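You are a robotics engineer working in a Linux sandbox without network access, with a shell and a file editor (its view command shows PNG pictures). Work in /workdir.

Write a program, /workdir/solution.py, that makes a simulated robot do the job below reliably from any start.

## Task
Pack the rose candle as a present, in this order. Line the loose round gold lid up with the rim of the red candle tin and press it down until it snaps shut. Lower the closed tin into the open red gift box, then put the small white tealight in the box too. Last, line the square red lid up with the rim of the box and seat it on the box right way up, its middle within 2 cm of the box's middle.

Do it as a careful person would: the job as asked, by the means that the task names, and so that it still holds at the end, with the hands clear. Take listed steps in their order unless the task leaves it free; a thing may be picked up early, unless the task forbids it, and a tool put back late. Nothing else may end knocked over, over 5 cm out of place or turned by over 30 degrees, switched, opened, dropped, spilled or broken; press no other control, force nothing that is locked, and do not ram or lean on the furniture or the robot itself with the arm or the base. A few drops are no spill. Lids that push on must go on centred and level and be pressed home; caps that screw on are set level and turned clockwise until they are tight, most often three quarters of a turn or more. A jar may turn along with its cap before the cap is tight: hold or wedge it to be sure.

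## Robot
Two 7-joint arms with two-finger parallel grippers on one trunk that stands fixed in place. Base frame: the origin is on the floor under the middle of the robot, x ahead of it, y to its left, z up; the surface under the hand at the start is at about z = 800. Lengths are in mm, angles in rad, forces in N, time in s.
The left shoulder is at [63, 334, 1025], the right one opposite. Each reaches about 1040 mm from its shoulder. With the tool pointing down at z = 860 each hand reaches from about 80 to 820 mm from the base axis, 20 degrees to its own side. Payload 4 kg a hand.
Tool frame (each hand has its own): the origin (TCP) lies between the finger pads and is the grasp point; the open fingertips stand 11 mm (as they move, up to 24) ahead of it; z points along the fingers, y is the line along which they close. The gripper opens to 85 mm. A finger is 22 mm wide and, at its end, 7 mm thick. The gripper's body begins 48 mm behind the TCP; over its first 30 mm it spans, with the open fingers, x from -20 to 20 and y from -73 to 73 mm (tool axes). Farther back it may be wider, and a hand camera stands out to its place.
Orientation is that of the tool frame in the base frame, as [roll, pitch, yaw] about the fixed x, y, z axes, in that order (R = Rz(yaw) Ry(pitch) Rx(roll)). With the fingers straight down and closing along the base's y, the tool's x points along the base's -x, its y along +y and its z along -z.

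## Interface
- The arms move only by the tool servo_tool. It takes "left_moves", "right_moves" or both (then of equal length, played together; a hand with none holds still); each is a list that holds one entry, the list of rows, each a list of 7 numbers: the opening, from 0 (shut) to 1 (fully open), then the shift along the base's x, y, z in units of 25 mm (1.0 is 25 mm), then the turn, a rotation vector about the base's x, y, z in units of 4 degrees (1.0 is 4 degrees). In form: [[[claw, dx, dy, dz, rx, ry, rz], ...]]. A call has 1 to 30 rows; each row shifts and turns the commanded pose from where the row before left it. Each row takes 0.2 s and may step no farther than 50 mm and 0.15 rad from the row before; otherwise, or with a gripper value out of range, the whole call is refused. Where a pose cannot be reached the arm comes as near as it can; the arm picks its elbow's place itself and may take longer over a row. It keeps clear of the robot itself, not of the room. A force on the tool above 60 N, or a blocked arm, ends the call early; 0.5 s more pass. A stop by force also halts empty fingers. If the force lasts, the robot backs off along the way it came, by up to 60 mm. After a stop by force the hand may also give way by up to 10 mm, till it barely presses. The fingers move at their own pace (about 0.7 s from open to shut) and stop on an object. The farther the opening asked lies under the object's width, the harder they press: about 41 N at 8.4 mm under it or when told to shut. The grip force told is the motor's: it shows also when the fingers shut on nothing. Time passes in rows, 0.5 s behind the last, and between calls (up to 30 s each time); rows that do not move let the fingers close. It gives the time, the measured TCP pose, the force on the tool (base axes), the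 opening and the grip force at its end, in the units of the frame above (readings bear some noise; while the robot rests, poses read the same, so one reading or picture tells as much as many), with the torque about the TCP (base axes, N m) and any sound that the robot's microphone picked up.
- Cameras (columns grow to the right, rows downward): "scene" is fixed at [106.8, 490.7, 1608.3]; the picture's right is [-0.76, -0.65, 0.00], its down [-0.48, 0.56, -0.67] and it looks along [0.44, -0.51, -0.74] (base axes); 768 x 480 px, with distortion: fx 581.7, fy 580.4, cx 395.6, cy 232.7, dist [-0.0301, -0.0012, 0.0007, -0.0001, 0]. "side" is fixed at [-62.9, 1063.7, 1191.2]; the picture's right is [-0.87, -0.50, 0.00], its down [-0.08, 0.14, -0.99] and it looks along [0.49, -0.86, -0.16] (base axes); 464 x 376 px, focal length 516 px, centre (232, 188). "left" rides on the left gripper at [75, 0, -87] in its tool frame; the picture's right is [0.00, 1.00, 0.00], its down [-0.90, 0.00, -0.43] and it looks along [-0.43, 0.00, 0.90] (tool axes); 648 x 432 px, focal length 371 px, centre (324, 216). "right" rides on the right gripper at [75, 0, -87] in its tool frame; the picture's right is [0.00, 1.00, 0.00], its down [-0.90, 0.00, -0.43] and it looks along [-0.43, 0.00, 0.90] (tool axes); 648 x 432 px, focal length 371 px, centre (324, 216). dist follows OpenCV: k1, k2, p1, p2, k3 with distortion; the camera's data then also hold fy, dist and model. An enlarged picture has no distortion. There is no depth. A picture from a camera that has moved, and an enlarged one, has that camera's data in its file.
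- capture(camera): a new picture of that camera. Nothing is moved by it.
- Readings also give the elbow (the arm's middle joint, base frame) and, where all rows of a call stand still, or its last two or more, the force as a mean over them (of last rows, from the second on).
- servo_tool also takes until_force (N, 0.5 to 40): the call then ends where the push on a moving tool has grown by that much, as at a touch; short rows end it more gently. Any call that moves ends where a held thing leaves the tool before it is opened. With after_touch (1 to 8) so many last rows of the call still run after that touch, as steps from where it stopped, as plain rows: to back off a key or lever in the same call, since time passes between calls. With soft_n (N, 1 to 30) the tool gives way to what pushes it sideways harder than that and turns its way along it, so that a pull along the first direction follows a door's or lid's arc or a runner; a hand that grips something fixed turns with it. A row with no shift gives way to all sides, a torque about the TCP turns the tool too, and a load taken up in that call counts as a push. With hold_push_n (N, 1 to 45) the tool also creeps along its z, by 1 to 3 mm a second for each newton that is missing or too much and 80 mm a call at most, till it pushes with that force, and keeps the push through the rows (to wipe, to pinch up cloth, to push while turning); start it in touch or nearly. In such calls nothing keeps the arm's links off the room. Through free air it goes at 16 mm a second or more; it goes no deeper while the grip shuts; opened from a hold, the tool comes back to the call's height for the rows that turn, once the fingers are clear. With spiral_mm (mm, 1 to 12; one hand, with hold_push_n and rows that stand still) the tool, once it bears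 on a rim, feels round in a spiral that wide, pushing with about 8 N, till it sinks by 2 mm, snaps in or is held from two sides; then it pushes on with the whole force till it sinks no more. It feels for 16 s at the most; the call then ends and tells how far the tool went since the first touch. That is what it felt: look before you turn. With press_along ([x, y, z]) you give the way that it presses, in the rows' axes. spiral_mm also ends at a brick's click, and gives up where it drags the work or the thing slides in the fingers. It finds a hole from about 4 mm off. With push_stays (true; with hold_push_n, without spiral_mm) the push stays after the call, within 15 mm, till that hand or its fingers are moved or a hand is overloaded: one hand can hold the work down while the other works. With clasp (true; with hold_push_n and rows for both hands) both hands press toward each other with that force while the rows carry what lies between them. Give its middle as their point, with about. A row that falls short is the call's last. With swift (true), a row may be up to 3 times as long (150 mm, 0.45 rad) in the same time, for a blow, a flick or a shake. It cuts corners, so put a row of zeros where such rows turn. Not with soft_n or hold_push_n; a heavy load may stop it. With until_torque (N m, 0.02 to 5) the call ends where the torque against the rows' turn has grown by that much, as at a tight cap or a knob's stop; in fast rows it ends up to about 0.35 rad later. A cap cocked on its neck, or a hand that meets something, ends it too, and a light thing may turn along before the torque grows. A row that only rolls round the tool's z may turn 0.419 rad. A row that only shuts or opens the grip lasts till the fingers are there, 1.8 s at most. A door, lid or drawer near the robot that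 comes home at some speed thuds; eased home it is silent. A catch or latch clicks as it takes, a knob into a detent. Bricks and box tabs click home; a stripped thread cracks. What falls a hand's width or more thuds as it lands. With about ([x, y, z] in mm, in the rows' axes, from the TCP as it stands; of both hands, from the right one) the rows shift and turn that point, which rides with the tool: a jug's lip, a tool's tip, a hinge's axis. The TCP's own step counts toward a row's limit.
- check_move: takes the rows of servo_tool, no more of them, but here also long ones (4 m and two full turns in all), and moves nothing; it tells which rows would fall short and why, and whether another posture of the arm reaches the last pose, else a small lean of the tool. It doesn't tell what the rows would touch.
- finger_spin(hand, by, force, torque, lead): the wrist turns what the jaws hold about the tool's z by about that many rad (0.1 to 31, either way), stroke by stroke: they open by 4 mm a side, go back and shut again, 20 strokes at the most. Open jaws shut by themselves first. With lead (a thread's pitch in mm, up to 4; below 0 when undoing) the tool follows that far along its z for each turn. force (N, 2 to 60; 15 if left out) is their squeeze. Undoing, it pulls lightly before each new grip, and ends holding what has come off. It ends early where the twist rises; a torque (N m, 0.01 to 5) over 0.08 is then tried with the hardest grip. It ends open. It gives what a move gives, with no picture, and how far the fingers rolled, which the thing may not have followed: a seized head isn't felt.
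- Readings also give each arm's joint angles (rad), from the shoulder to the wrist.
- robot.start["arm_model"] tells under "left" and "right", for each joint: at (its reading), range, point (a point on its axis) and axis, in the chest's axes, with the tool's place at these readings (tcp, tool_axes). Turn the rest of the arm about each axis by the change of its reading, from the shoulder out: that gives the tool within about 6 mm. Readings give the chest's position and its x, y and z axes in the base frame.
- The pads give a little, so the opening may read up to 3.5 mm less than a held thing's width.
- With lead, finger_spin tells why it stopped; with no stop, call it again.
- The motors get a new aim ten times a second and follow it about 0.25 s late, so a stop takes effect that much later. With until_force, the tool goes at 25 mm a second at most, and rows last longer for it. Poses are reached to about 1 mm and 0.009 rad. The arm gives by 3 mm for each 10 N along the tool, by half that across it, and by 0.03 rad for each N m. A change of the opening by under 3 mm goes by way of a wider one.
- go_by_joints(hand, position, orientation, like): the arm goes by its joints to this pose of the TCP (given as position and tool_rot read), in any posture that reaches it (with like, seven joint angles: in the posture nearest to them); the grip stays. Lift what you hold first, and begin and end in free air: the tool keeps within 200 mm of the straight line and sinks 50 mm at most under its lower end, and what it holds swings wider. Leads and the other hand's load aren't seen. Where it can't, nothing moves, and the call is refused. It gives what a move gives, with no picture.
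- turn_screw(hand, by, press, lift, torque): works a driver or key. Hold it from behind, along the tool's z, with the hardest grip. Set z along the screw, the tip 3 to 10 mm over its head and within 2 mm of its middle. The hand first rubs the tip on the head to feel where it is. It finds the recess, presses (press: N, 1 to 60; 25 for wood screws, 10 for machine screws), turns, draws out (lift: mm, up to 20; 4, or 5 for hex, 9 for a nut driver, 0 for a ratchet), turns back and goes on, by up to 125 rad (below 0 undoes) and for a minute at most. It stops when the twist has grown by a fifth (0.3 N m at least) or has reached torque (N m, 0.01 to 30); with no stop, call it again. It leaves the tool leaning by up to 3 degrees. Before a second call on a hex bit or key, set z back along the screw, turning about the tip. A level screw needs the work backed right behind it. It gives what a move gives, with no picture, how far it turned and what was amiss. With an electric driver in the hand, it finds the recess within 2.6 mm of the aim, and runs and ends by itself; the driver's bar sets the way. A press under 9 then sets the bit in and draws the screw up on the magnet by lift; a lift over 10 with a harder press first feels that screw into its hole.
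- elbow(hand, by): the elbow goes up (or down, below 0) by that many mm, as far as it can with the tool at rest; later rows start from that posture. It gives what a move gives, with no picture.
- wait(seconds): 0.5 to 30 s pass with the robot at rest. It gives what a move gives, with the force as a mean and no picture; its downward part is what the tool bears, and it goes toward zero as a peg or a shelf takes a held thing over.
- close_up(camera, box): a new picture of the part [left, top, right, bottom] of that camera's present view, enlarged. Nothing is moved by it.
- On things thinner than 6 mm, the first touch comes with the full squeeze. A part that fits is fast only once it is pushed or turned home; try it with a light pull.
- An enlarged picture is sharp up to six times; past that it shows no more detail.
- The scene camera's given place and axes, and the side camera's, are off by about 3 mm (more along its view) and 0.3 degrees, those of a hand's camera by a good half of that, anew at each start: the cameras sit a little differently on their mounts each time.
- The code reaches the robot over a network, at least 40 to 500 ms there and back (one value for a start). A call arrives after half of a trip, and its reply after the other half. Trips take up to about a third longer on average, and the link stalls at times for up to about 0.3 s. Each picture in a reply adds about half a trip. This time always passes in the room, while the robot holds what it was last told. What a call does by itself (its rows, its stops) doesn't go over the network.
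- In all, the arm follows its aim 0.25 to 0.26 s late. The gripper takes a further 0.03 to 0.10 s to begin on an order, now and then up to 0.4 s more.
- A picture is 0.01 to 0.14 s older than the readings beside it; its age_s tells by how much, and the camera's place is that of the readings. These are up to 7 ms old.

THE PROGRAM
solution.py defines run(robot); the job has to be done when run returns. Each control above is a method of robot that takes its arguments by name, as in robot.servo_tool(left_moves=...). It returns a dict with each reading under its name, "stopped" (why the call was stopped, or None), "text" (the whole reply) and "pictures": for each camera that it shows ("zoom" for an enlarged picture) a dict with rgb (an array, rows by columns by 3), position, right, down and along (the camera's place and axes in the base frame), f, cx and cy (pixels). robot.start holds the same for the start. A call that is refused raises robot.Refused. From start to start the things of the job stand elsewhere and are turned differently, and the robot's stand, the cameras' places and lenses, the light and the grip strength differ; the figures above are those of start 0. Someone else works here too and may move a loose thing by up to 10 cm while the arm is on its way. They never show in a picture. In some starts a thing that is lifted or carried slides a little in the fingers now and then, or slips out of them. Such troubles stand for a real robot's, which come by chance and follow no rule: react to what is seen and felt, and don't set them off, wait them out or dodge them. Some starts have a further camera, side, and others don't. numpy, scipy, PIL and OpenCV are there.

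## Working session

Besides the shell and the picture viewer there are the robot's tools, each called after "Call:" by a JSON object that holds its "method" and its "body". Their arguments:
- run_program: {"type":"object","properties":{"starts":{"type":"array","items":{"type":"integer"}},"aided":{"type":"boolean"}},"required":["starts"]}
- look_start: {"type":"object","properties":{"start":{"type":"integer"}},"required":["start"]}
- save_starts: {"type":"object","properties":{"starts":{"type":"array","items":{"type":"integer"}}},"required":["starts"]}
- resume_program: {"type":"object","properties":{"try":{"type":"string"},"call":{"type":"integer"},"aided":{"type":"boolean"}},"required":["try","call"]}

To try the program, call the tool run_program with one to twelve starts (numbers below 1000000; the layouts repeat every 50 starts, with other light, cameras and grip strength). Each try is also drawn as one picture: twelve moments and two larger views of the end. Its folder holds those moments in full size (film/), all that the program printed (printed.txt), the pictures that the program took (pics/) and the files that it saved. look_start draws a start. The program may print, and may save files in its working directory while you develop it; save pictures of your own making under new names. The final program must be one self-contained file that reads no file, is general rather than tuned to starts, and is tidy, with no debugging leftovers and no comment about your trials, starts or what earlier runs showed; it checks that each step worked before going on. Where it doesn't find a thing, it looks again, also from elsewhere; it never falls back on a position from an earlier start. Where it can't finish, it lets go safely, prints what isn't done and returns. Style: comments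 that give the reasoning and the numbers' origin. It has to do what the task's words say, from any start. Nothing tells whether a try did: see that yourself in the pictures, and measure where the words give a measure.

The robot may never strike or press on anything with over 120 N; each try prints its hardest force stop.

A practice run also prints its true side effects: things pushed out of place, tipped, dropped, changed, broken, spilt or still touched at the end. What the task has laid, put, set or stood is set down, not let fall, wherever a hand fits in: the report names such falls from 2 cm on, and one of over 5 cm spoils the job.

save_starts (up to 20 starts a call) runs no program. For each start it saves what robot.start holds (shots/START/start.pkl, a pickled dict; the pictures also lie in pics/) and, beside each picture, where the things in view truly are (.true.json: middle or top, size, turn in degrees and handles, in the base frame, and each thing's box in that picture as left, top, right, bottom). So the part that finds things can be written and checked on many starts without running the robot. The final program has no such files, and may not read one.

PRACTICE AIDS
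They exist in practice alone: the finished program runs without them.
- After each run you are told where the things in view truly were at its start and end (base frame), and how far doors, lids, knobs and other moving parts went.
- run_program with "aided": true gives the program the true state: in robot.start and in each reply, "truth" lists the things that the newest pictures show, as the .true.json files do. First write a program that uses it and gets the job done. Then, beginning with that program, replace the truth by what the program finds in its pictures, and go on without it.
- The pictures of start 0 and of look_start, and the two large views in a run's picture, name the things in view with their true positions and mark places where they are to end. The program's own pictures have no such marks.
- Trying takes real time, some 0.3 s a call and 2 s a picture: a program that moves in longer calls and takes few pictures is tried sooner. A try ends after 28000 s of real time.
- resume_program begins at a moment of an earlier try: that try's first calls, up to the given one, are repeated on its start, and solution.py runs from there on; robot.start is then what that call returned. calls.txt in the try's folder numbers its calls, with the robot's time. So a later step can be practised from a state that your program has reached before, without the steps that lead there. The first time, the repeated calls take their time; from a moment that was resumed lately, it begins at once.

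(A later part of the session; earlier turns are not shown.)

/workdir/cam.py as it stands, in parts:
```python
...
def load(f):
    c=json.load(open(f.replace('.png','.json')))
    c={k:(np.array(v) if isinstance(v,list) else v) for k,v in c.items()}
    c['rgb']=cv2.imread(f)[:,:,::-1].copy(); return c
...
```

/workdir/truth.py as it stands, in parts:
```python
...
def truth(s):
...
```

```bash
cd /workdir && ls -la && cat base.py && cat truth.py && cat cam.py && cat mont.py && ls runs shots shots/0 shots/0/pics
```

```text
total 48
drwxr-xr-x  6 agent agent 4096 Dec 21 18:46 .
drwxr-xr-x 22 root  root  4096 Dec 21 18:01 ..
-rw-r--r--  1 agent agent 2555 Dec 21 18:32 base.py
-rw-r--r--  1 agent agent  635 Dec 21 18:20 cam.py
-rw-r--r--  1 agent agent 2897 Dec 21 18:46 colstat.py
-rw-r--r--  1 agent agent  680 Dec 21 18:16 mont.py
drwxr-xr-x  2 agent agent 4096 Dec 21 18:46 pics
drwxr-xr-x  9 agent agent 4096 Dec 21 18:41 runs
drwxr-xr-x 22 agent agent 4096 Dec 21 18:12 shots
-rw-r--r--  1 agent agent 3294 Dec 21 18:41 solution.py
drwxr-xr-x  3 agent agent 4096 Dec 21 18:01 start0
-rw-r--r--  1 agent agent  652 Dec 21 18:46 truth.py
import numpy as np, time, pickle
from scipy.spatial.transform import Rotation as Rot
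DOWN=np.diag([-1.,1,-1])
def pose(yaw=0,lean=0):
    return Rot.from_euler('z',yaw,degrees=True).as_matrix()@Rot.from_euler('y',-lean,degrees=True).as_matrix()@DOWN
class H:
    def __init__(s,robot,side):
        s.robot=robot; s.side=side; s.r=robot.start; s.claw=min(1,s.r[side+'_opening']/85); s.sync()
    def sync(s): s.cp=s.p; s.cR=s.R
    @property
    def p(s): return np.array(s.r[s.side+'_position'])
    @property
    def R(s): return Rot.from_euler('xyz',s.r[s.side+'_tool_rot']).as_matrix()
    def rows(s,p=None,R=None,claw=None,step=35,n=1):
        if claw is not None: s.claw=claw
        d=np.zeros(3) if p is None else np.array(p,float)-s.cp
        w=np.zeros(3) if R is None else Rot.from_matrix(R@s.cR.T).as_rotvec()
        n=int(max(n,np.ceil(np.linalg.norm(d)/step),np.ceil(np.linalg.norm(w)/0.13)))
        s.cp=s.cp+d; s.cR=Rot.from_rotvec(w).as_matrix()@s.cR
        return [[s.claw,*(d/n/25).tolist(),*(np.degrees(w)/n/4).tolist()]]*n
    def show(s,tag=''):
        r=s.r; sd=s.side
        print(sd[0],tag,'t',r['time'],'p',r[sd+'_position'],r[sd+'_tool_rot'],'F',r[sd+'_force'],'T',r[sd+'_torque'],'op',r[sd+'_opening'],r[sd+'_finger_force'],'stop',(r['stopped'] or '')[:60],{k:v for k,v in r.items() if k not in('stopped','text','time','truth','pictures') and not k.startswith(('left_','right_','chest','left joints','right joints','stopped'))})
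    def go(s,p=None,R=None,claw=None,step=35,n=1,**k):
        s.r=s.robot.servo_tool(**{s.side+'_moves':[s.rows(p,R,claw,step,n)]},**k)
        if s.r['stopped']: s.sync()
        s.show('aim %s'%(None if p is None else np.round(p,1)))
        return s.r
def thing(r,name,near=None):
    c=[t for t in r['truth'] if t['name']==name]
    if near is not None: c.sort(key=lambda t:np.linalg.norm(np.array(t['centre'])-near))
    return c[0] if c else None
def tip(w): # fingertip ahead of TCP
    return 11+np.sqrt(57.5**2-(37-(85.4-w)/2)**2)-44
def fine(h,p,R):
    h.go(p,R); h.go(h.cp+(np.array(p)-h.p)); 
def tr(robot,name,near=None,cam='left'):
    r=robot.capture(camera=cam); t=thing(r,name,near); print('   TRUE',t); return t
def path(h,poses,**k):
    rows=[]; p,R=h.p,h.R
    for q,S in poses:
        rows.append([h.claw,*((q-p)/25).tolist(),*(Rot.from_matrix(S@R.T).as_rotvec(degrees=True)/4).tolist()]); p,R=q,S
    h.r=h.robot.servo_tool(**{h.side+'_moves':[rows]},**k); h.sync(); h.show('path to %s'%np.round(p,1))
def mv(h,p,R=None,**k):
    h.sync(); h.go(p,R,**k); h.sync()
import json,glob,pickle
import numpy as np
REL={'vanilla tin candle':(510,130,823),'sage tin candle':(550,330,823),'tin lid':(440,230,805)}
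def truth(s):
    s%=50
    T={}; off=None
    for f in sorted(glob.glob(f'shots/{s}/pics/*.true.json')):
        for t in json.load(open(f))['things']:
            if t['name']=='tin lid' and t['centre'][2]>820: continue
            T.setdefault(t['name'],t)
            if t['name'] in REL: off=np.array(t['centre'])-REL[t['name']]
    if off is None: off=np.array([0,100,0.]) if s==17 else None
    for n,p in REL.items(): T.setdefault(n,dict(name=n,centre=list(off+p),yaw=-90))
    T['off']=off
    return T
import json,numpy as np,cv2
def load(f):
    c=json.load(open(f.replace('.png','.json')))
    c={k:(np.array(v) if isinstance(v,list) else v) for k,v in c.items()}
    c['rgb']=cv2.imread(f)[:,:,::-1].copy(); return c
def ray(c,u,v):
    d=c['along']+c['right']*(u-c['cx'])/c['f']+c['down']*(v-c['cy'])/c['f']; return d/np.linalg.norm(d)
def tri(obs):
    A=np.zeros((3,3));b=np.zeros(3)
    for c,u,v in obs:
        d=ray(c,u,v);M=np.eye(3)-np.outer(d,d);A+=M;b+=M@c['position']
    return np.linalg.solve(A,b)
def plane(c,u,v,n,p):
    d=ray(c,u,v); n=np.array(n,float); return c['position']+d*((np.array(p)-c['position'])@n)/(d@n)
import sys
from PIL import Image, ImageDraw
def mont(files,out,cols=3,w=648,h=432,label=True):
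    rows=(len(files)+cols-1)//cols
    W=Image.new('RGB',(w*cols,h*rows))
    for i,f in enumerate(files):
        im=Image.open(f).convert('RGB'); s=min(w/im.width,h/im.height); im=im.resize((int(im.width*s),int(im.height*s)),Image.LANCZOS)
        if label: ImageDraw.Draw(im).text((3,3),'/'.join(f.split('/')[-3:]).replace('/pics',''),fill=(0,255,255))
        W.paste(im,((i%cols)*w,(i//cols)*h))
    W.save(out)
if __name__=='__main__':
    import os
    mont(sys.argv[2:],sys.argv[1],cols=int(os.environ.get('C',3)),w=int(os.environ.get('W',648)),h=int(os.environ.get('H',432)))
runs:
002_start0
003_start0
004_start0
005_start0
006_start0
007_start4
008_start4

shots:
0
1
10
11
12
13
14
15
16
17
18
19
2
3
4
5
6
7
8
9

shots/0:
pics
start.pkl

shots/0/pics:
000_left.json
000_left.png
000_left.true.json
000_right.json
000_right.png
000_right.true.json
000_scene.json
000_scene.png
000_scene.true.json
000_side.json
000_side.png
000_side.true.json
```

```bash
cd /workdir && cat solution.py && cat start0/pics/000_left.json && cat shots/0/pics/000_left.true.json | head -150
```

```text
import numpy as np, time, pickle
from scipy.spatial.transform import Rotation as Rot
DOWN=np.diag([-1.,1,-1])
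def pose(yaw=0,lean=0):
    return Rot.from_euler('z',yaw,degrees=True).as_matrix()@Rot.from_euler('y',-lean,degrees=True).as_matrix()@DOWN
class H:
    def __init__(s,robot,side):
        s.robot=robot; s.side=side; s.r=robot.start; s.claw=min(1,s.r[side+'_opening']/85); s.sync()
    def sync(s): s.cp=s.p; s.cR=s.R
    @property
    def p(s): return np.array(s.r[s.side+'_position'])
    @property
    def R(s): return Rot.from_euler('xyz',s.r[s.side+'_tool_rot']).as_matrix()
    def rows(s,p=None,R=None,claw=None,step=35,n=1):
        if claw is not None: s.claw=claw
        d=np.zeros(3) if p is None else np.array(p,float)-s.cp
        w=np.zeros(3) if R is None else Rot.from_matrix(R@s.cR.T).as_rotvec()
        n=int(max(n,np.ceil(np.linalg.norm(d)/step),np.ceil(np.linalg.norm(w)/0.13)))
        s.cp=s.cp+d; s.cR=Rot.from_rotvec(w).as_matrix()@s.cR
        return [[s.claw,*(d/n/25).tolist(),*(np.degrees(w)/n/4).tolist()]]*n
    def show(s,tag=''):
        r=s.r; sd=s.side
        print(sd[0],tag,'t',r['time'],'p',r[sd+'_position'],r[sd+'_tool_rot'],'F',r[sd+'_force'],'T',r[sd+'_torque'],'op',r[sd+'_opening'],r[sd+'_finger_force'],'stop',(r['stopped'] or '')[:60],{k:v for k,v in r.items() if k not in('stopped','text','time','truth','pictures') and not k.startswith(('left_','right_','chest','left joints','right joints','stopped'))})
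    def go(s,p=None,R=None,claw=None,step=35,n=1,**k):
        s.r=s.robot.servo_tool(**{s.side+'_moves':[s.rows(p,R,claw,step,n)]},**k)
        if s.r['stopped']: s.sync()
        s.show('aim %s'%(None if p is None else np.round(p,1)))
        return s.r
def thing(r,name,near=None):
    c=[t for t in r['truth'] if t['name']==name]
    if near is not None: c.sort(key=lambda t:np.linalg.norm(np.array(t['centre'])-near))
    return c[0] if c else None
def tip(w): # fingertip ahead of TCP
    return 11+np.sqrt(57.5**2-(37-(85.4-w)/2)**2)-44
def fine(h,p,R):
    h.go(p,R); h.go(h.cp+(np.array(p)-h.p)); 
def tr(robot,name,near=None,cam='left'):
    r=robot.capture(camera=cam); t=thing(r,name,near); print('   TRUE',t); return t
def path(h,poses,**k):
    rows=[]; p,R=h.p,h.R
    for q,S in poses:
        rows.append([h.claw,*((q-p)/25).tolist(),*(Rot.from_matrix(S@R.T).as_rotvec(degrees=True)/4).tolist()]); p,R=q,S
    h.r=h.robot.servo_tool(**{h.side+'_moves':[rows]},**k); h.sync(); h.show('path to %s'%np.round(p,1))
def mv(h,p,R=None,**k):
    h.sync(); h.go(p,R,**k); h.sync()
def run(robot):
    h=H(robot,'right'); up=np.array([0,0,1.]); h.claw=0
    g=np.array([7.3,0,58.5])
    for off in [(0,0,0),(1.5,0,0),(0,-2.5,0),(0,0,1.5),(2,2,0),(-2.5,-2.5,0),(0,0,-2.5),(0,0,0)]:
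        box=tr(robot,'gift box',cam='right'); print('OFFSET',off)
        S=pose(box['yaw']+90+8+off[2],12)
        rim=np.array([box['centre'][0]+off[0],box['centre'][1]+off[1],897.])
        mv(h,rim+up*12-S@g,S); mv(h,rim+up*8-S@g,S); tr(robot,'box lid',cam='right')
        path(h,[(rim+up*z-S@g,S) for z in np.arange(4,-34,-4)],until_force=3)
        print('depth',(h.p+h.R@g-rim).round(1)); tr(robot,'box lid',cam='right')
        if off==(0,0,0): robot.close_up(camera='side',box=[150,190,330,330])
        mv(h,rim+up*12-S@g,S,n=4)
{"position": [253.2, 184.0, 1298.6], "right": [0.0007, 1.0, -0.0005], "down": [0.902, -0.0005, 0.4317], "along": [0.4317, -0.0007, -0.902], "f": 371.1, "cx": 324.0, "cy": 216.0, "age_s": 0.102}{"time_s": 0.0, "things": [{"name": "rose tin candle", "centre": [622.0, 230.0, 823.0], "size": [66.0, 66.0, 46.0], "yaw": 35.0, "tilt": 0, "foot_top_z": [800.0, 846.0], "box": [333, 270, 377, 321]}, {"name": "gift box", "centre": [649.0, 79.0, 848.0], "size": [131.0, 131.0, 97.0], "yaw": -79.0, "tilt": 0, "foot_top_z": [800.0, 897.0], "box": [196, 261, 308, 380]}, {"name": "tealight", "centre": [417.0, 158.0, 808.0], "size": [38.0, 38.0, 17.0], "yaw": -175.0, "tilt": 0, "foot_top_z": [800.0, 817.0], "box": [292, 153, 320, 183]}, {"name": "box lid", "centre": [502.0, -234.0, 826.0], "size": [139.0, 139.0, 52.0], "yaw": -173.0, "tilt": 0, "foot_top_z": [800.0, 852.0], "box": [0, 173, 107, 275]}, {"name": "glass storage jar", "centre": [678.0, 130.0, 1442.0], "size": [100.0, 100.0, 164.0], "yaw": -90.0, "tilt": 0, "foot_top_z": [1360.0, 1524.0]}, {"name": "jar candle", "centre": [678.0, 310.0, 1405.0], "size": [80.0, 80.0, 90.0], "yaw": -90.0, "tilt": 0, "foot_top_z": [1360.0, 1450.0]}, {"name": "vanilla tin candle", "centre": [510.0, 230.0, 823.0], "size":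 [66.0, 66.0, 46.0], "yaw": -90.0, "tilt": 0, "foot_top_z": [800.0, 846.0], "box": [333, 206, 382, 261]}, {"name": "tin lid", "centre": [440.0, 330.0, 805.0], "size": [72.0, 70.0, 11.0], "yaw": -90.0, "tilt": 0, "foot_top_z": [800.0, 811.0], "box": [403, 158, 454, 207]}]}
```

View /workdir/start0/pics/000_scene.png

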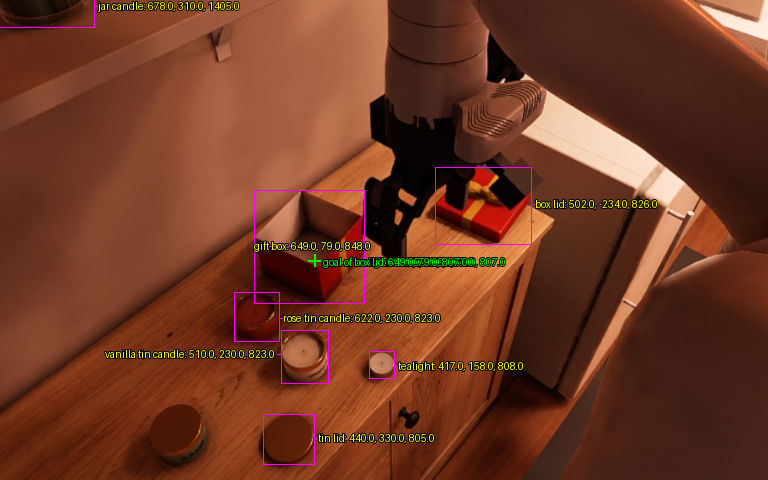

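View /workdir/shots/0/pics/000_left.png

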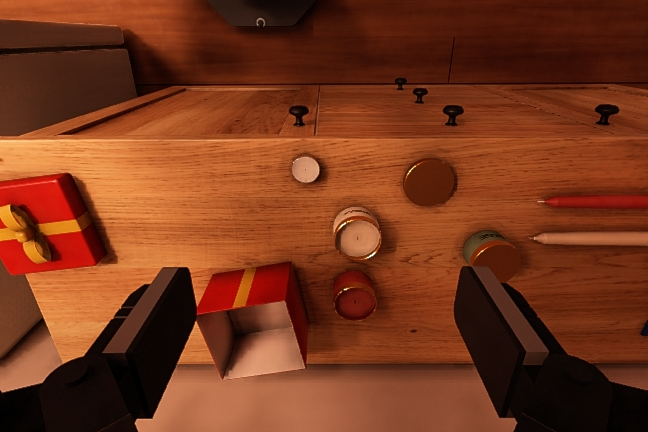

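```bash
cd /workdir && python3 -c "
import pickle,numpy as np
from truth import truth
s=pickle.load(open('shots/0/start.pkl','rb'))
print(s.keys())
print(s['arm_model'])
for k in s['pictures']: print(k,{a:(b if a!='rgb' else b.shape) for a,b in s['pictures'][k].items()})
for i in range(20):
    T=truth(i); s=pickle.load(open(f'shots/{i}/start.pkl','rb'))
    print(i,T['off'],*[ (n[:4],[int(v) for v in T[n]['centre'][:2]],int(T[n]['yaw'])) if n in T else (n,None) for n in ('rose tin candle','gift box','box lid','tealight')], s['left_position'],s['right_position'])
"; cat colstat.py; cat runs/008_start4/printed.txt | cut -c1-220 | head -40
```

```text
dict_keys(['stopped', 'text', 'time', 'left_position', 'left_tool_rot', 'left_force', 'left_torque', 'left_opening', 'left_finger_force', 'left_joint angles', 'left_elbow', 'right_position', 'right_tool_rot', 'right_force', 'right_torque', 'right_opening', 'right_finger_force', 'right_joint angles', 'right_elbow', 'chest position', 'chest axes', 'pictures', 'arm_model'])
{'left': {'at': [0.69307, -0.00541, 0.19757, 1.33675, 0.00105, 1.81026, 2.64662], 'range': [[-3.05433, 3.05433], [-2.19911, 2.19911], [-3.05433, 3.05433], [0.03491, 2.53073], [-3.05433, 3.05433], [-2.04204, 2.04204], [-3.05433, 3.05433]], 'point': [[60.0, 330.0, -128.4], [63.4, 334.1, 0.0], [66.6, 339.8, 210.4], [62.7, 334.9, 420.8], [237.8, 233.0, 470.2], [328.3, 184.0, 495.3], [328.2, 183.8, 327.8]], 'axis': [[0.0, 0.0, -1.0], [0.639, 0.7692, 0.0], [-0.0042, 0.0035, 1.0], [0.4755, 0.8797, -0.0011], [0.8547, -0.4617, 0.2371], [0.4753, 0.8798, 0.0], [0.0, 0.0, -1.0]], 'slides': [False, False, False, False, False, False, False], 'tcp': [328.2, 183.8, 185.8], 'tool_axes': [[-1.0, 0.0003, 0.0], [0.0003, 1.0, 0.0], [0.0, 0.0, -1.0]]}, 'right': {'at': [0.24819, 0.33441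, -0.39462, 1.22138, 0.12654, 1.60954, 2.5234], 'range': [[-3.05433, 3.05433], [-2.19911, 2.19911], [-3.05433, 3.05433], [0.03491, 2.53073], [-3.05433, 3.05433], [-2.04204, 2.04204], [-3.05433, 3.05433]], 'point': [[60.0, -330.0, -128.4], [61.3, -335.2, 0.0], [129.8, -324.4, 198.7], [193.1, -302.3, 398.3], [359.1, -176.5, 407.1], [445.3, -115.0, 411.2], [445.2, -114.9, 243.8]], 'axis': [[0.0, 0.0, 1.0], [-0.2457, 0.9694, 0.0], [-0.3182, -0.0806, -0.9446], [-0.5788, 0.8056, 0.1262], [-0.8144, -0.579, -0.0387], [-0.5795, 0.815, 0.0001], [0.0, -0.0001, 1.0]], 'slides': [False, False, False, False, False, False, False], 'tcp': [445.2, -114.9, 101.7], 'tool_axes': [[-1.0, 0.0001, 0.0], [0.0001, 1.0, 0.0001], [0.0, 0.0001, -1.0]]}}
scene {'position': array([ 106.8,  490.7, 1608.3]), 'right': array([-0.7595, -0.6505,  0.    ]), 'down': array([-0.4803,  0.5608, -0.6744]), 'along': array([ 0.4387, -0.5122, -0.7384]), 'f': 581.7, 'cx': 395.6, 'cy': 232.7, 'fy': 580.4, 'dist': array([-0.0301, -0.0012,  0.0007, -0.0001,  0.    ]), 'model': 'radial', 'age_s': 0.097, 'rgb': (480, 768, 3)}
right {'position': array([ 369.9, -114.6, 1213.9]), 'right': array([ 2.e-04,  1.e+00, -3.e-04]), 'down': array([ 0.9021, -0.    ,  0.4316]), 'along': array([ 4.316e-01, -4.000e-04, -9.021e-01]), 'f': 371.1, 'cx': 324.0, 'cy': 216.0, 'age_s': 0.11, 'rgb': (432, 648, 3)}
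left {'position': array([ 253.2,  184. , 1298.6]), 'right': array([ 7.e-04,  1.e+00, -5.e-04]), 'down': array([ 9.020e-01, -5.000e-04,  4.317e-01]), 'along': array([ 4.317e-01, -7.000e-04, -9.020e-01]), 'f': 371.1, 'cx': 324.0, 'cy': 216.0, 'age_s': 0.102, 'rgb': (432, 648, 3)}
side {'position': array([ -62.9, 1063.7, 1191.2]), 'right': array([-0.8684, -0.4959,  0.    ]), 'down': array([-0.0815,  0.1427, -0.9864]), 'along': array([ 0.4891, -0.8566, -0.1643]), 'f': 516.5, 'cx': 232.0, 'cy': 188.0, 'age_s': 0.098, 'rgb': (376, 464, 3)}
0 [  0. 100.   0.] ('rose', [622, 230], 35) ('gift', [649, 79], -79) ('box ', [502, -234], -173) ('teal', [417, 158], -175) [328.5, 183.7, 1210.7] [445.1, -115.2, 1126.6]
1 [50.  0.  0.] ('rose', [775, 295], 127) ('gift', [525, -40], 4) ('box ', [690, -306], 156) ('teal', [458, 90], 91) [402.9, 221.7, 1160.5] [358.5, -114.1, 1143.5]
2 [0. 0. 0.] ('rose', [653, 137], -78) ('gift', [618, -130], 72) ('box ', [492, -304], -1) ('teal', [616, 26], -35) [439.9, 133.5, 1088.0] [338.1, -165.2, 1212.9]
3 [0. 0. 0.] ('rose', [640, 158], 48) ('gift', [596, -103], 32) ('box ', [626, -323], -91) ('teal', [497, 52], -4) [434.1, 151.6, 1144.2] [427.0, -170.2, 1127.0]
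4 [ 0. 50.  0.] ('rose', [661, 105], -144) ('gift', [468, -43], -137) ('box ', [540, -233], -1) ('teal', [608, 202], 12) [329.9, 180.6, 1206.5] [435.4, -147.8, 1088.1]
5 [ 50. 100.   0.] ('rose', [770, 353], -116) ('gift', [679, 87], 176) ('box ', [532, -168], 146) ('teal', [538, 117], 27) [421.7, 342.6, 1133.9] [369.2, -72.7, 1176.8]
6 [ 0. 50.  0.] ('rose', [418, 188], 178) ('gift', [658, 12], 20) ('box ', [631, -201], 81) ('teal', [406, -61], -69) [405.9, 216.1, 1142.3] [437.1, -141.7, 1143.5]
7 [  0. 100.   0.] ('rose', [742, 313], -5) ('gift', [566, 76], -120) ('box ', [543, -231], -134) ('teal', [618, 207], 86) [477.1, 406.6, 1116.7] [446.6, -108.9, 1088.2]
8 [50. 50.  0.] ('rose', [720, 224], -175) ('gift', [641, -8], -155) ('box ', [645, -193], -83) ('teal', [569, 272], -137) [383.7, 253.0, 1168.2] [370.9, -63.9, 1162.5]
9 [100.  50.   0.] ('rose', [758, 312], 0) ('gift', [644, 48], -5) ('box ', [659, -170], -101) ('teal', [502, -58], 180) [380.4, 258.0, 1189.8] [359.1, -111.9, 1172.3]
10 [0. 0. 0.] ('rose', [707, 342], -99) ('gift', [579, -52], -7) ('box ', [619, -298], -47) ('teal', [428, -86], 137) [294.0, 589.7, 1170.7] [448.3, -101.5, 1088.3]
11 [ 50. 100.   0.] ('rose', [734, 465], 20) ('gift', [665, 66], -118) ('box ', [591, -184], -15) ('teal', [450, 240], -145) [416.6, 349.4, 1151.5] [375.3, -26.2, 1122.9]
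12 [100.   0.   0.] ('rose', [757, 327], 108) ('gift', [626, -103], 162) ('box ', [694, -311], 42) ('teal', [754, 52], 148) [301.0, 583.9, 1167.4] [441.4, -129.6, 1088.3]
13 [100. 100.   0.] ('rose', [783, 163], 162) ('gift', [633, -4], -160) ('box ', [668, -193], 10) ('teal', [540, 207], -97) [389.3, 244.3, 1132.0] [435.7, -146.8, 1127.2]
14 [ 50. 100.   0.] ('rose', [697, 284], 97) ('gift', [532, 51], 27) ('box ', [608, -123], 2) ('teal', [676, 109], 11) [396.1, 233.3, 1153.9] [374.6, -35.4, 1119.7]
15 [ 0. 50.  0.] ('rose', [627, 215], 36) ('gift', [466, 42], 145) ('box ', [537, -235], 12) ('teal', [422, 206], 162) [317.8, 201.5, 1201.6] [367.6, -79.5, 1155.5]
16 [50. 50.  0.] ('rose', [664, 473], 10) ('gift', [670, -31], -23) ('box ', [664, -248], 156) ('teal', [715, 145], 4) [451.3, 303.0, 1112.2] [359.0, -111.7, 1156.3]
17 [  0. 100.   0.] ('rose', [727, 428], -142) ('gift', [484, 39], 89) ('box ', [577, -151], -74) ('teal', [521, 139], -178) [232.6, 629.5, 1172.9] [370.4, -64.7, 1150.3]
18 [ 50. 100.   0.] ('rose', [643, 546], 179) ('gift', [563, 76], 64) ('box ', [536, -139], 36) ('teal', [638, 225], -103) [387.0, 381.3, 1162.7] [375.9, 13.5, 1119.3]
19 [50.  0.  0.] ('rose', [706, 367], 41) ('gift', [656, -122], 76) ('box ', [587, -343], 3) ('teal', [620, 205], -166) [292.4, 591.4, 1175.7] [430.2, -162.2, 1110.7]
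from truth import *; import numpy as np, cv2

COL=dict(tan=(120,160,200),y=(0,220,220),m=(255,0,255),c=(220,200,0),b=(255,0,0),r=(0,0,255),k=(0,0,0),g=(0,160,0))
class Ax:
    def __init__(s,x0,x1,y0,y1):
        s.l=(x0,x1,y0,y1); s.im=np.full((560,560,3),255,np.uint8)
        for v in np.arange(-3,3,.25):
            a=s.m(v,v); cv2.line(s.im,(a[0],0),(a[0],560),(220,)*3); cv2.line(s.im,(0,a[1]),(560,a[1]),(220,)*3)
            cv2.putText(s.im,'%.2f'%v,(a[0],555),0,.35,(0,0,0)); cv2.putText(s.im,'%.2f'%v,(0,a[1]),0,.35,(0,0,0))
    def m(s,x,y): return int((x-s.l[0])/(s.l[1]-s.l[0])*560),int(560-(y-s.l[2])/(s.l[3]-s.l[2])*560)
    def plot(s,x,y,_,c,ms):
        for a,b in zip(x,y): cv2.circle(s.im,s.m(a,b),1,COL[c],-1)

def proj(c,P):
    d=P-c['position']; z=d@c['along']; return np.stack([c['cx']+c['f']*(d@c['right'])/z,c['cy']+c['f']*(d@c['down'])/z],-1)
ax=[Ax(-.2,2.3,-.3,1.5),Ax(-.8,1.6,-.9,.9),Ax(-.8,1.6,-2,1)]; rng=np.random.default_rng(0)
for s in range(20):
    T=truth(s); d=pickle.load(open(f'shots/{s}/start.pkl','rb'))
    for cam in ['left','right']:
        c=d['pictures'][cam]; im=cv2.GaussianBlur(c['rgb'].astype(np.float32),(0,0),1); L=np.log(im+8)
        def samp(P):
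            uv=proj(c,P).round().astype(int); ok=(uv[:,0]>0)&(uv[:,0]<647)&(uv[:,1]>0)&(uv[:,1]<431)&((uv[:,1]<255)|(abs(uv[:,0]-324)<120)); uv=uv[ok]
            return L[uv[:,1],uv[:,0]]
        v=np.array(T['vanilla tin candle']['centre'])
        W=samp(np.c_[rng.uniform(v[0]-120,v[0]+270,600),rng.uniform(v[1]-500,v[1]+400,600),np.full(600,800)]); w=np.median(W,0)
        if s<20 and cam=='left': print(s,np.exp(w).round()-8,(w[0]-w[1]).round(2),(w[1]-w[2]).round(2))
        def put(S,col):
            if len(S)==0: return
            ax[0].plot(S[:,0]-S[:,1],S[:,1]-S[:,2],'.',c=col,ms=2)
            S=S-w; ax[1].plot(S[:,0]-S[:,1],S[:,1]-S[:,2],'.',c=col,ms=2); ax[2].plot(S[:,0]-S[:,1],S[:,0],'.',c=col,ms=2)
        put(W[:80],'tan')
        for n,r,z,col in [('tin lid',28,811,'y'),('rose tin candle',18,838,'m'),('tealight',12,815,'c'),('vanilla tin candle',18,838,'b'),('box lid',60,830,'r'),('gift box',50,897,'k'),('sage tin candle',28,849,'g')]:
            if n not in T or (n=='tin lid' and T[n]['centre'][2]>820): continue
            a=rng.uniform(0,6.28,30); rr=r*np.sqrt(rng.uniform(0,1,30))
            put(samp(np.c_[T[n]['centre'][0]+rr*np.cos(a),T[n]['centre'][1]+rr*np.sin(a),np.full(30,z)]),col)
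cv2.imwrite('pics/a.png',np.hstack([a.im for a in ax]))
W=np.zeros((900,1800,3),np.uint8)
for i in range(8):
    c=pickle.load(open(f'shots/{i}/start.pkl','rb'))['pictures']['right' if i%2 else 'left']
    g=lambda x:(255*(x/255.)**0.5).astype(np.uint8)
    W[(i//4)*450:(i//4+1)*450,(i%4)*450:(i%4+1)*450]=g(cv2.resize(c['rgb'][255:405,445:595] if i<4 else c['rgb'][255:405,55:205],(450,450),interpolation=cv2.INTER_CUBIC))
cv2.imwrite('pics/b.png',W[:,:,::-1])
   TRUE {'name': 'gift box', 'centre': [468.0, -43.0, 848.0], 'size': [131.0, 131.0, 97.0], 'yaw': -137.0, 'tilt': 0, 'foot_top_z': [800.0, 897.0]}
OFFSET (0, 0, 0)
r aim [464.1 -39.8 967.7] t 13.0 p [465.4, -42.4, 966.5] [3.14, 0.211, 2.47] F [-0.1, -1.0, -0.7] T [0.04, 0.0, 0.02] op 18.0 33.7 stop  {}
r aim [464.1 -39.8 963.7] t 13.8 p [464.5, -39.2, 963.8] [3.14, 0.209, 2.461] F [-0.8, -0.6, 0.1] T [0.0, -0.01, -0.03] op 18.0 33.8 stop  {}
   TRUE {'name': 'box lid', 'centre': [469.0, -43.0, 931.0], 'size': [139.0, 139.0, 52.0], 'yaw': -47.0, 'tilt': 0, 'foot_top_z': [904.0, 958.0]}
r path to [464.1 -39.8 923.7] t 17.0 p [462.5, -40.8, 929.2] [3.14, 0.209, 2.461] F [0.3, -0.7, 0.4] T [-0.04, 0.02, -0.01] op 18.0 33.7 stop stopped in row 10 (right hand): the force on the tool change {}
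depth [ -1.6  -0.9 -26.5]
   TRUE {'name': 'box lid', 'centre': [467.0, -44.0, 897.0], 'size': [139.0, 139.0, 52.0], 'yaw': -47.0, 'tilt': 0, 'foot_top_z': [871.0, 923.0]}
r aim [464.1 -39.8 967.7] t 19.0 p [465.2, -38.8, 968.7] [3.14, 0.209, 2.452] F [-0.6, 0.9, -0.6] T [0.03, 0.01, -0.01] op 18.0 34.3 stop  {}
   TRUE {'name': 'gift box', 'centre': [468.0, -43.0, 848.0], 'size': [131.0, 131.0, 97.0], 'yaw': -137.0, 'tilt': 0, 'foot_top_z': [800.0, 897.0]}
OFFSET (1.5, 0, 0)
r aim [465.6 -39.8 967.7] t 20.2 p [465.5, -39.8, 966.8] [-3.141, 0.21, 2.463] F [-0.8, 0.1, -0.2] T [-0.01, -0.03, -0.01] op 18.0 33.8 stop  {}
r aim [465.6 -39.8 963.7] t 21.1 p [465.1, -39.7, 963.7] [-3.141, 0.21, 2.463] F [-0.6, 0.7, -0.1] T [-0.01, 0.01, -0.01] op 18.0 33.6 stop  {}
   TRUE {'name': 'box lid', 'centre': [470.0, -43.0, 931.0], 'size': [139.0, 139.0, 52.0], 'yaw': -47.0, 'tilt': 0, 'foot_top_z': [905.0, 957.0]}
r path to [465.6 -39.8 923.7] t 22.9 p [465.8, -39.2, 955.5] [3.14, 0.21, 2.463] F [0.2, 0.5, 1.4] T [0.03, 0.04, -0.01] op 18.0 33.9 stop stopped in row 4 (right hand): the force on the tool changed {}
depth [ 0.3  0.7 -0.2]
   TRUE {'name': 'box lid', 'centre': [470.0, -43.0, 923.0], 'size': [139.0, 139.0, 52.0], 'yaw': -47.0, 'tilt': 0, 'foot_top_z': [897.0, 949.0]}
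r aim [465.6 -39.8 967.7] t 24.7 p [464.8, -40.4, 967.4] [3.14, 0.21, 2.463] F [0.8, 0.4, -0.4] T [0.0, 0.02, 0.02] op 18.0 33.8 stop  {}
   TRUE {'name': 'gift box', 'centre': [468.0, -43.0, 848.0], 'size': [131.0, 131.0, 97.0], 'yaw': -137.0, 'tilt': 0, 'foot_top_z': [800.0, 897.0]}
OFFSET (0, -2.5, 0)
r aim [464.1 -42.3 967.7] t 25.9 p [464.2, -42.4, 968.1] [-3.134, 0.204, 2.456] F [0.2, -0.3, -0.3] T [-0.01, 0.03, 0.03] op 18.0 33.8 stop  {}
r aim [464.1 -42.3 963.7] t 26.9 p [463.9, -41.9, 963.7] [-3.141, 0.209, 2.463] F [0.7, 0.0, 0.0] T [0.01, 0.0, 0.0] op 18.0 34.1 stop  {}
   TRUE {'name': 'box lid', 'centre': [468.0, -46.0, 931.0], 'size': [139.0, 139.0, 52.0], 'yaw': -47.0, 'tilt': 0, 'foot_top_z': [905.0, 958.0]}
r path to [464.1 -42.3 923.7] t 28.7 p [464.5, -41.1, 955.5] [-3.141, 0.209, 2.463] F [0.5, 0.2, -1.1] T [0.02, 0.0, 0.0] op 18.0 33.9 stop stopped in row 4 (right hand): the force on the tool changed {}
depth [ 0.4  1.2 -0.2]
   TRUE {'name': 'box lid', 'centre': [469.0, -45.0, 923.0], 'size': [139.0, 139.0, 52.0], 'yaw': -47.0, 'tilt': 0, 'foot_top_z': [896.0, 949.0]}
r aim [464.1 -42.3 967.7] t 30.5 p [464.4, -44.6, 968.3] [3.14, 0.21, 2.461] F [-0.2, 0.2, -0.5] T [0.01, -0.02, 0.0] op 18.0 33.9 stop  {}
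   TRUE {'name': 'gift box', 'centre': [468.0, -43.0, 848.0], 'size': [131.0, 131.0, 97.0], 'yaw': -137.0, 'tilt': 0, 'foot_top_z': [800.0, 897.0]}
OFFSET (0, 0, 1.5)
r aim [464.  -39.9 967.7] t 31.7 p [463.9, -40.1, 966.5] [-3.141, 0.209, 2.48] F [1.3, -0.3, 0.6] T [0.0, 0.02, 0.01] op 18.0 33.8 stop  {}
r aim [464.  -39.9 963.7] t 32.5 p [464.2, -40.7, 964.8] [3.141, 0.209, 2.487] F [0.2, -0.4, -0.1] T [0.01, -0.02, 0.02] op 18.0 33.9 stop  {}
   TRUE {'name': 'box lid', 'centre': [468.0, -44.0, 932.0], 'size': [139.0, 139.0, 52.0], 'yaw': -46.0, 'tilt': 0, 'foot_top_z': [905.0, 959.0]}
r path to [464.  -39.9 923.7] t 34.3 p [464.2, -39.1, 956.2] [-3.142, 0.208, 2.489] F [0.1, -0.4, -0.2] T [0.0, 0.02, 0.01] op 18.0 33.8 stop stopped in row 4 (right hand): the force on the tool changed {}
depth [0.1 0.9 0.5]
   TRUE {'name': 'box lid', 'centre': [469.0, -42.0, 923.0], 'size': [139.0, 139.0, 52.0], 'yaw': -46.0, 'tilt': 0, 'foot_top_z': [897.0, 950.0]}
r aim [464.  -39.9 967.7] t 36.1 p [462.9, -38.6, 968.0] [3.14, 0.209, 2.487] F [-0.3, -0.3, 0.0] T [0.0, 0.02, 0.02] op 18.0 33.8 stop  {}
   TRUE {'name': 'gift box', 'centre': [468.0, -43.0, 848.0], 'size': [131.0, 131.0, 97.0], 'yaw': -137.0, 'tilt': 0, 'foot_top_z': [800.0, 897.0]}
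OFFSET (2, 2, 0)
r aim [466.1 -37.8 967.7] t 37.2 p [465.8, -37.5, 967.5] [-3.138, 0.216, 2.463] F [0.2, 0.3, -0.3] T [0.0, 0.01, 0.01] op 18.0 34.2 stop  {}
r aim [466.1 -37.8 963.7] t 38.1 p [466.8, -38.3, 962.5] [3.141, 0.21, 2.462] F [0.5, -0.8, -0.1] T [0.0, 0.03, -0.01] op 18.0 33.6 stop  {}
```

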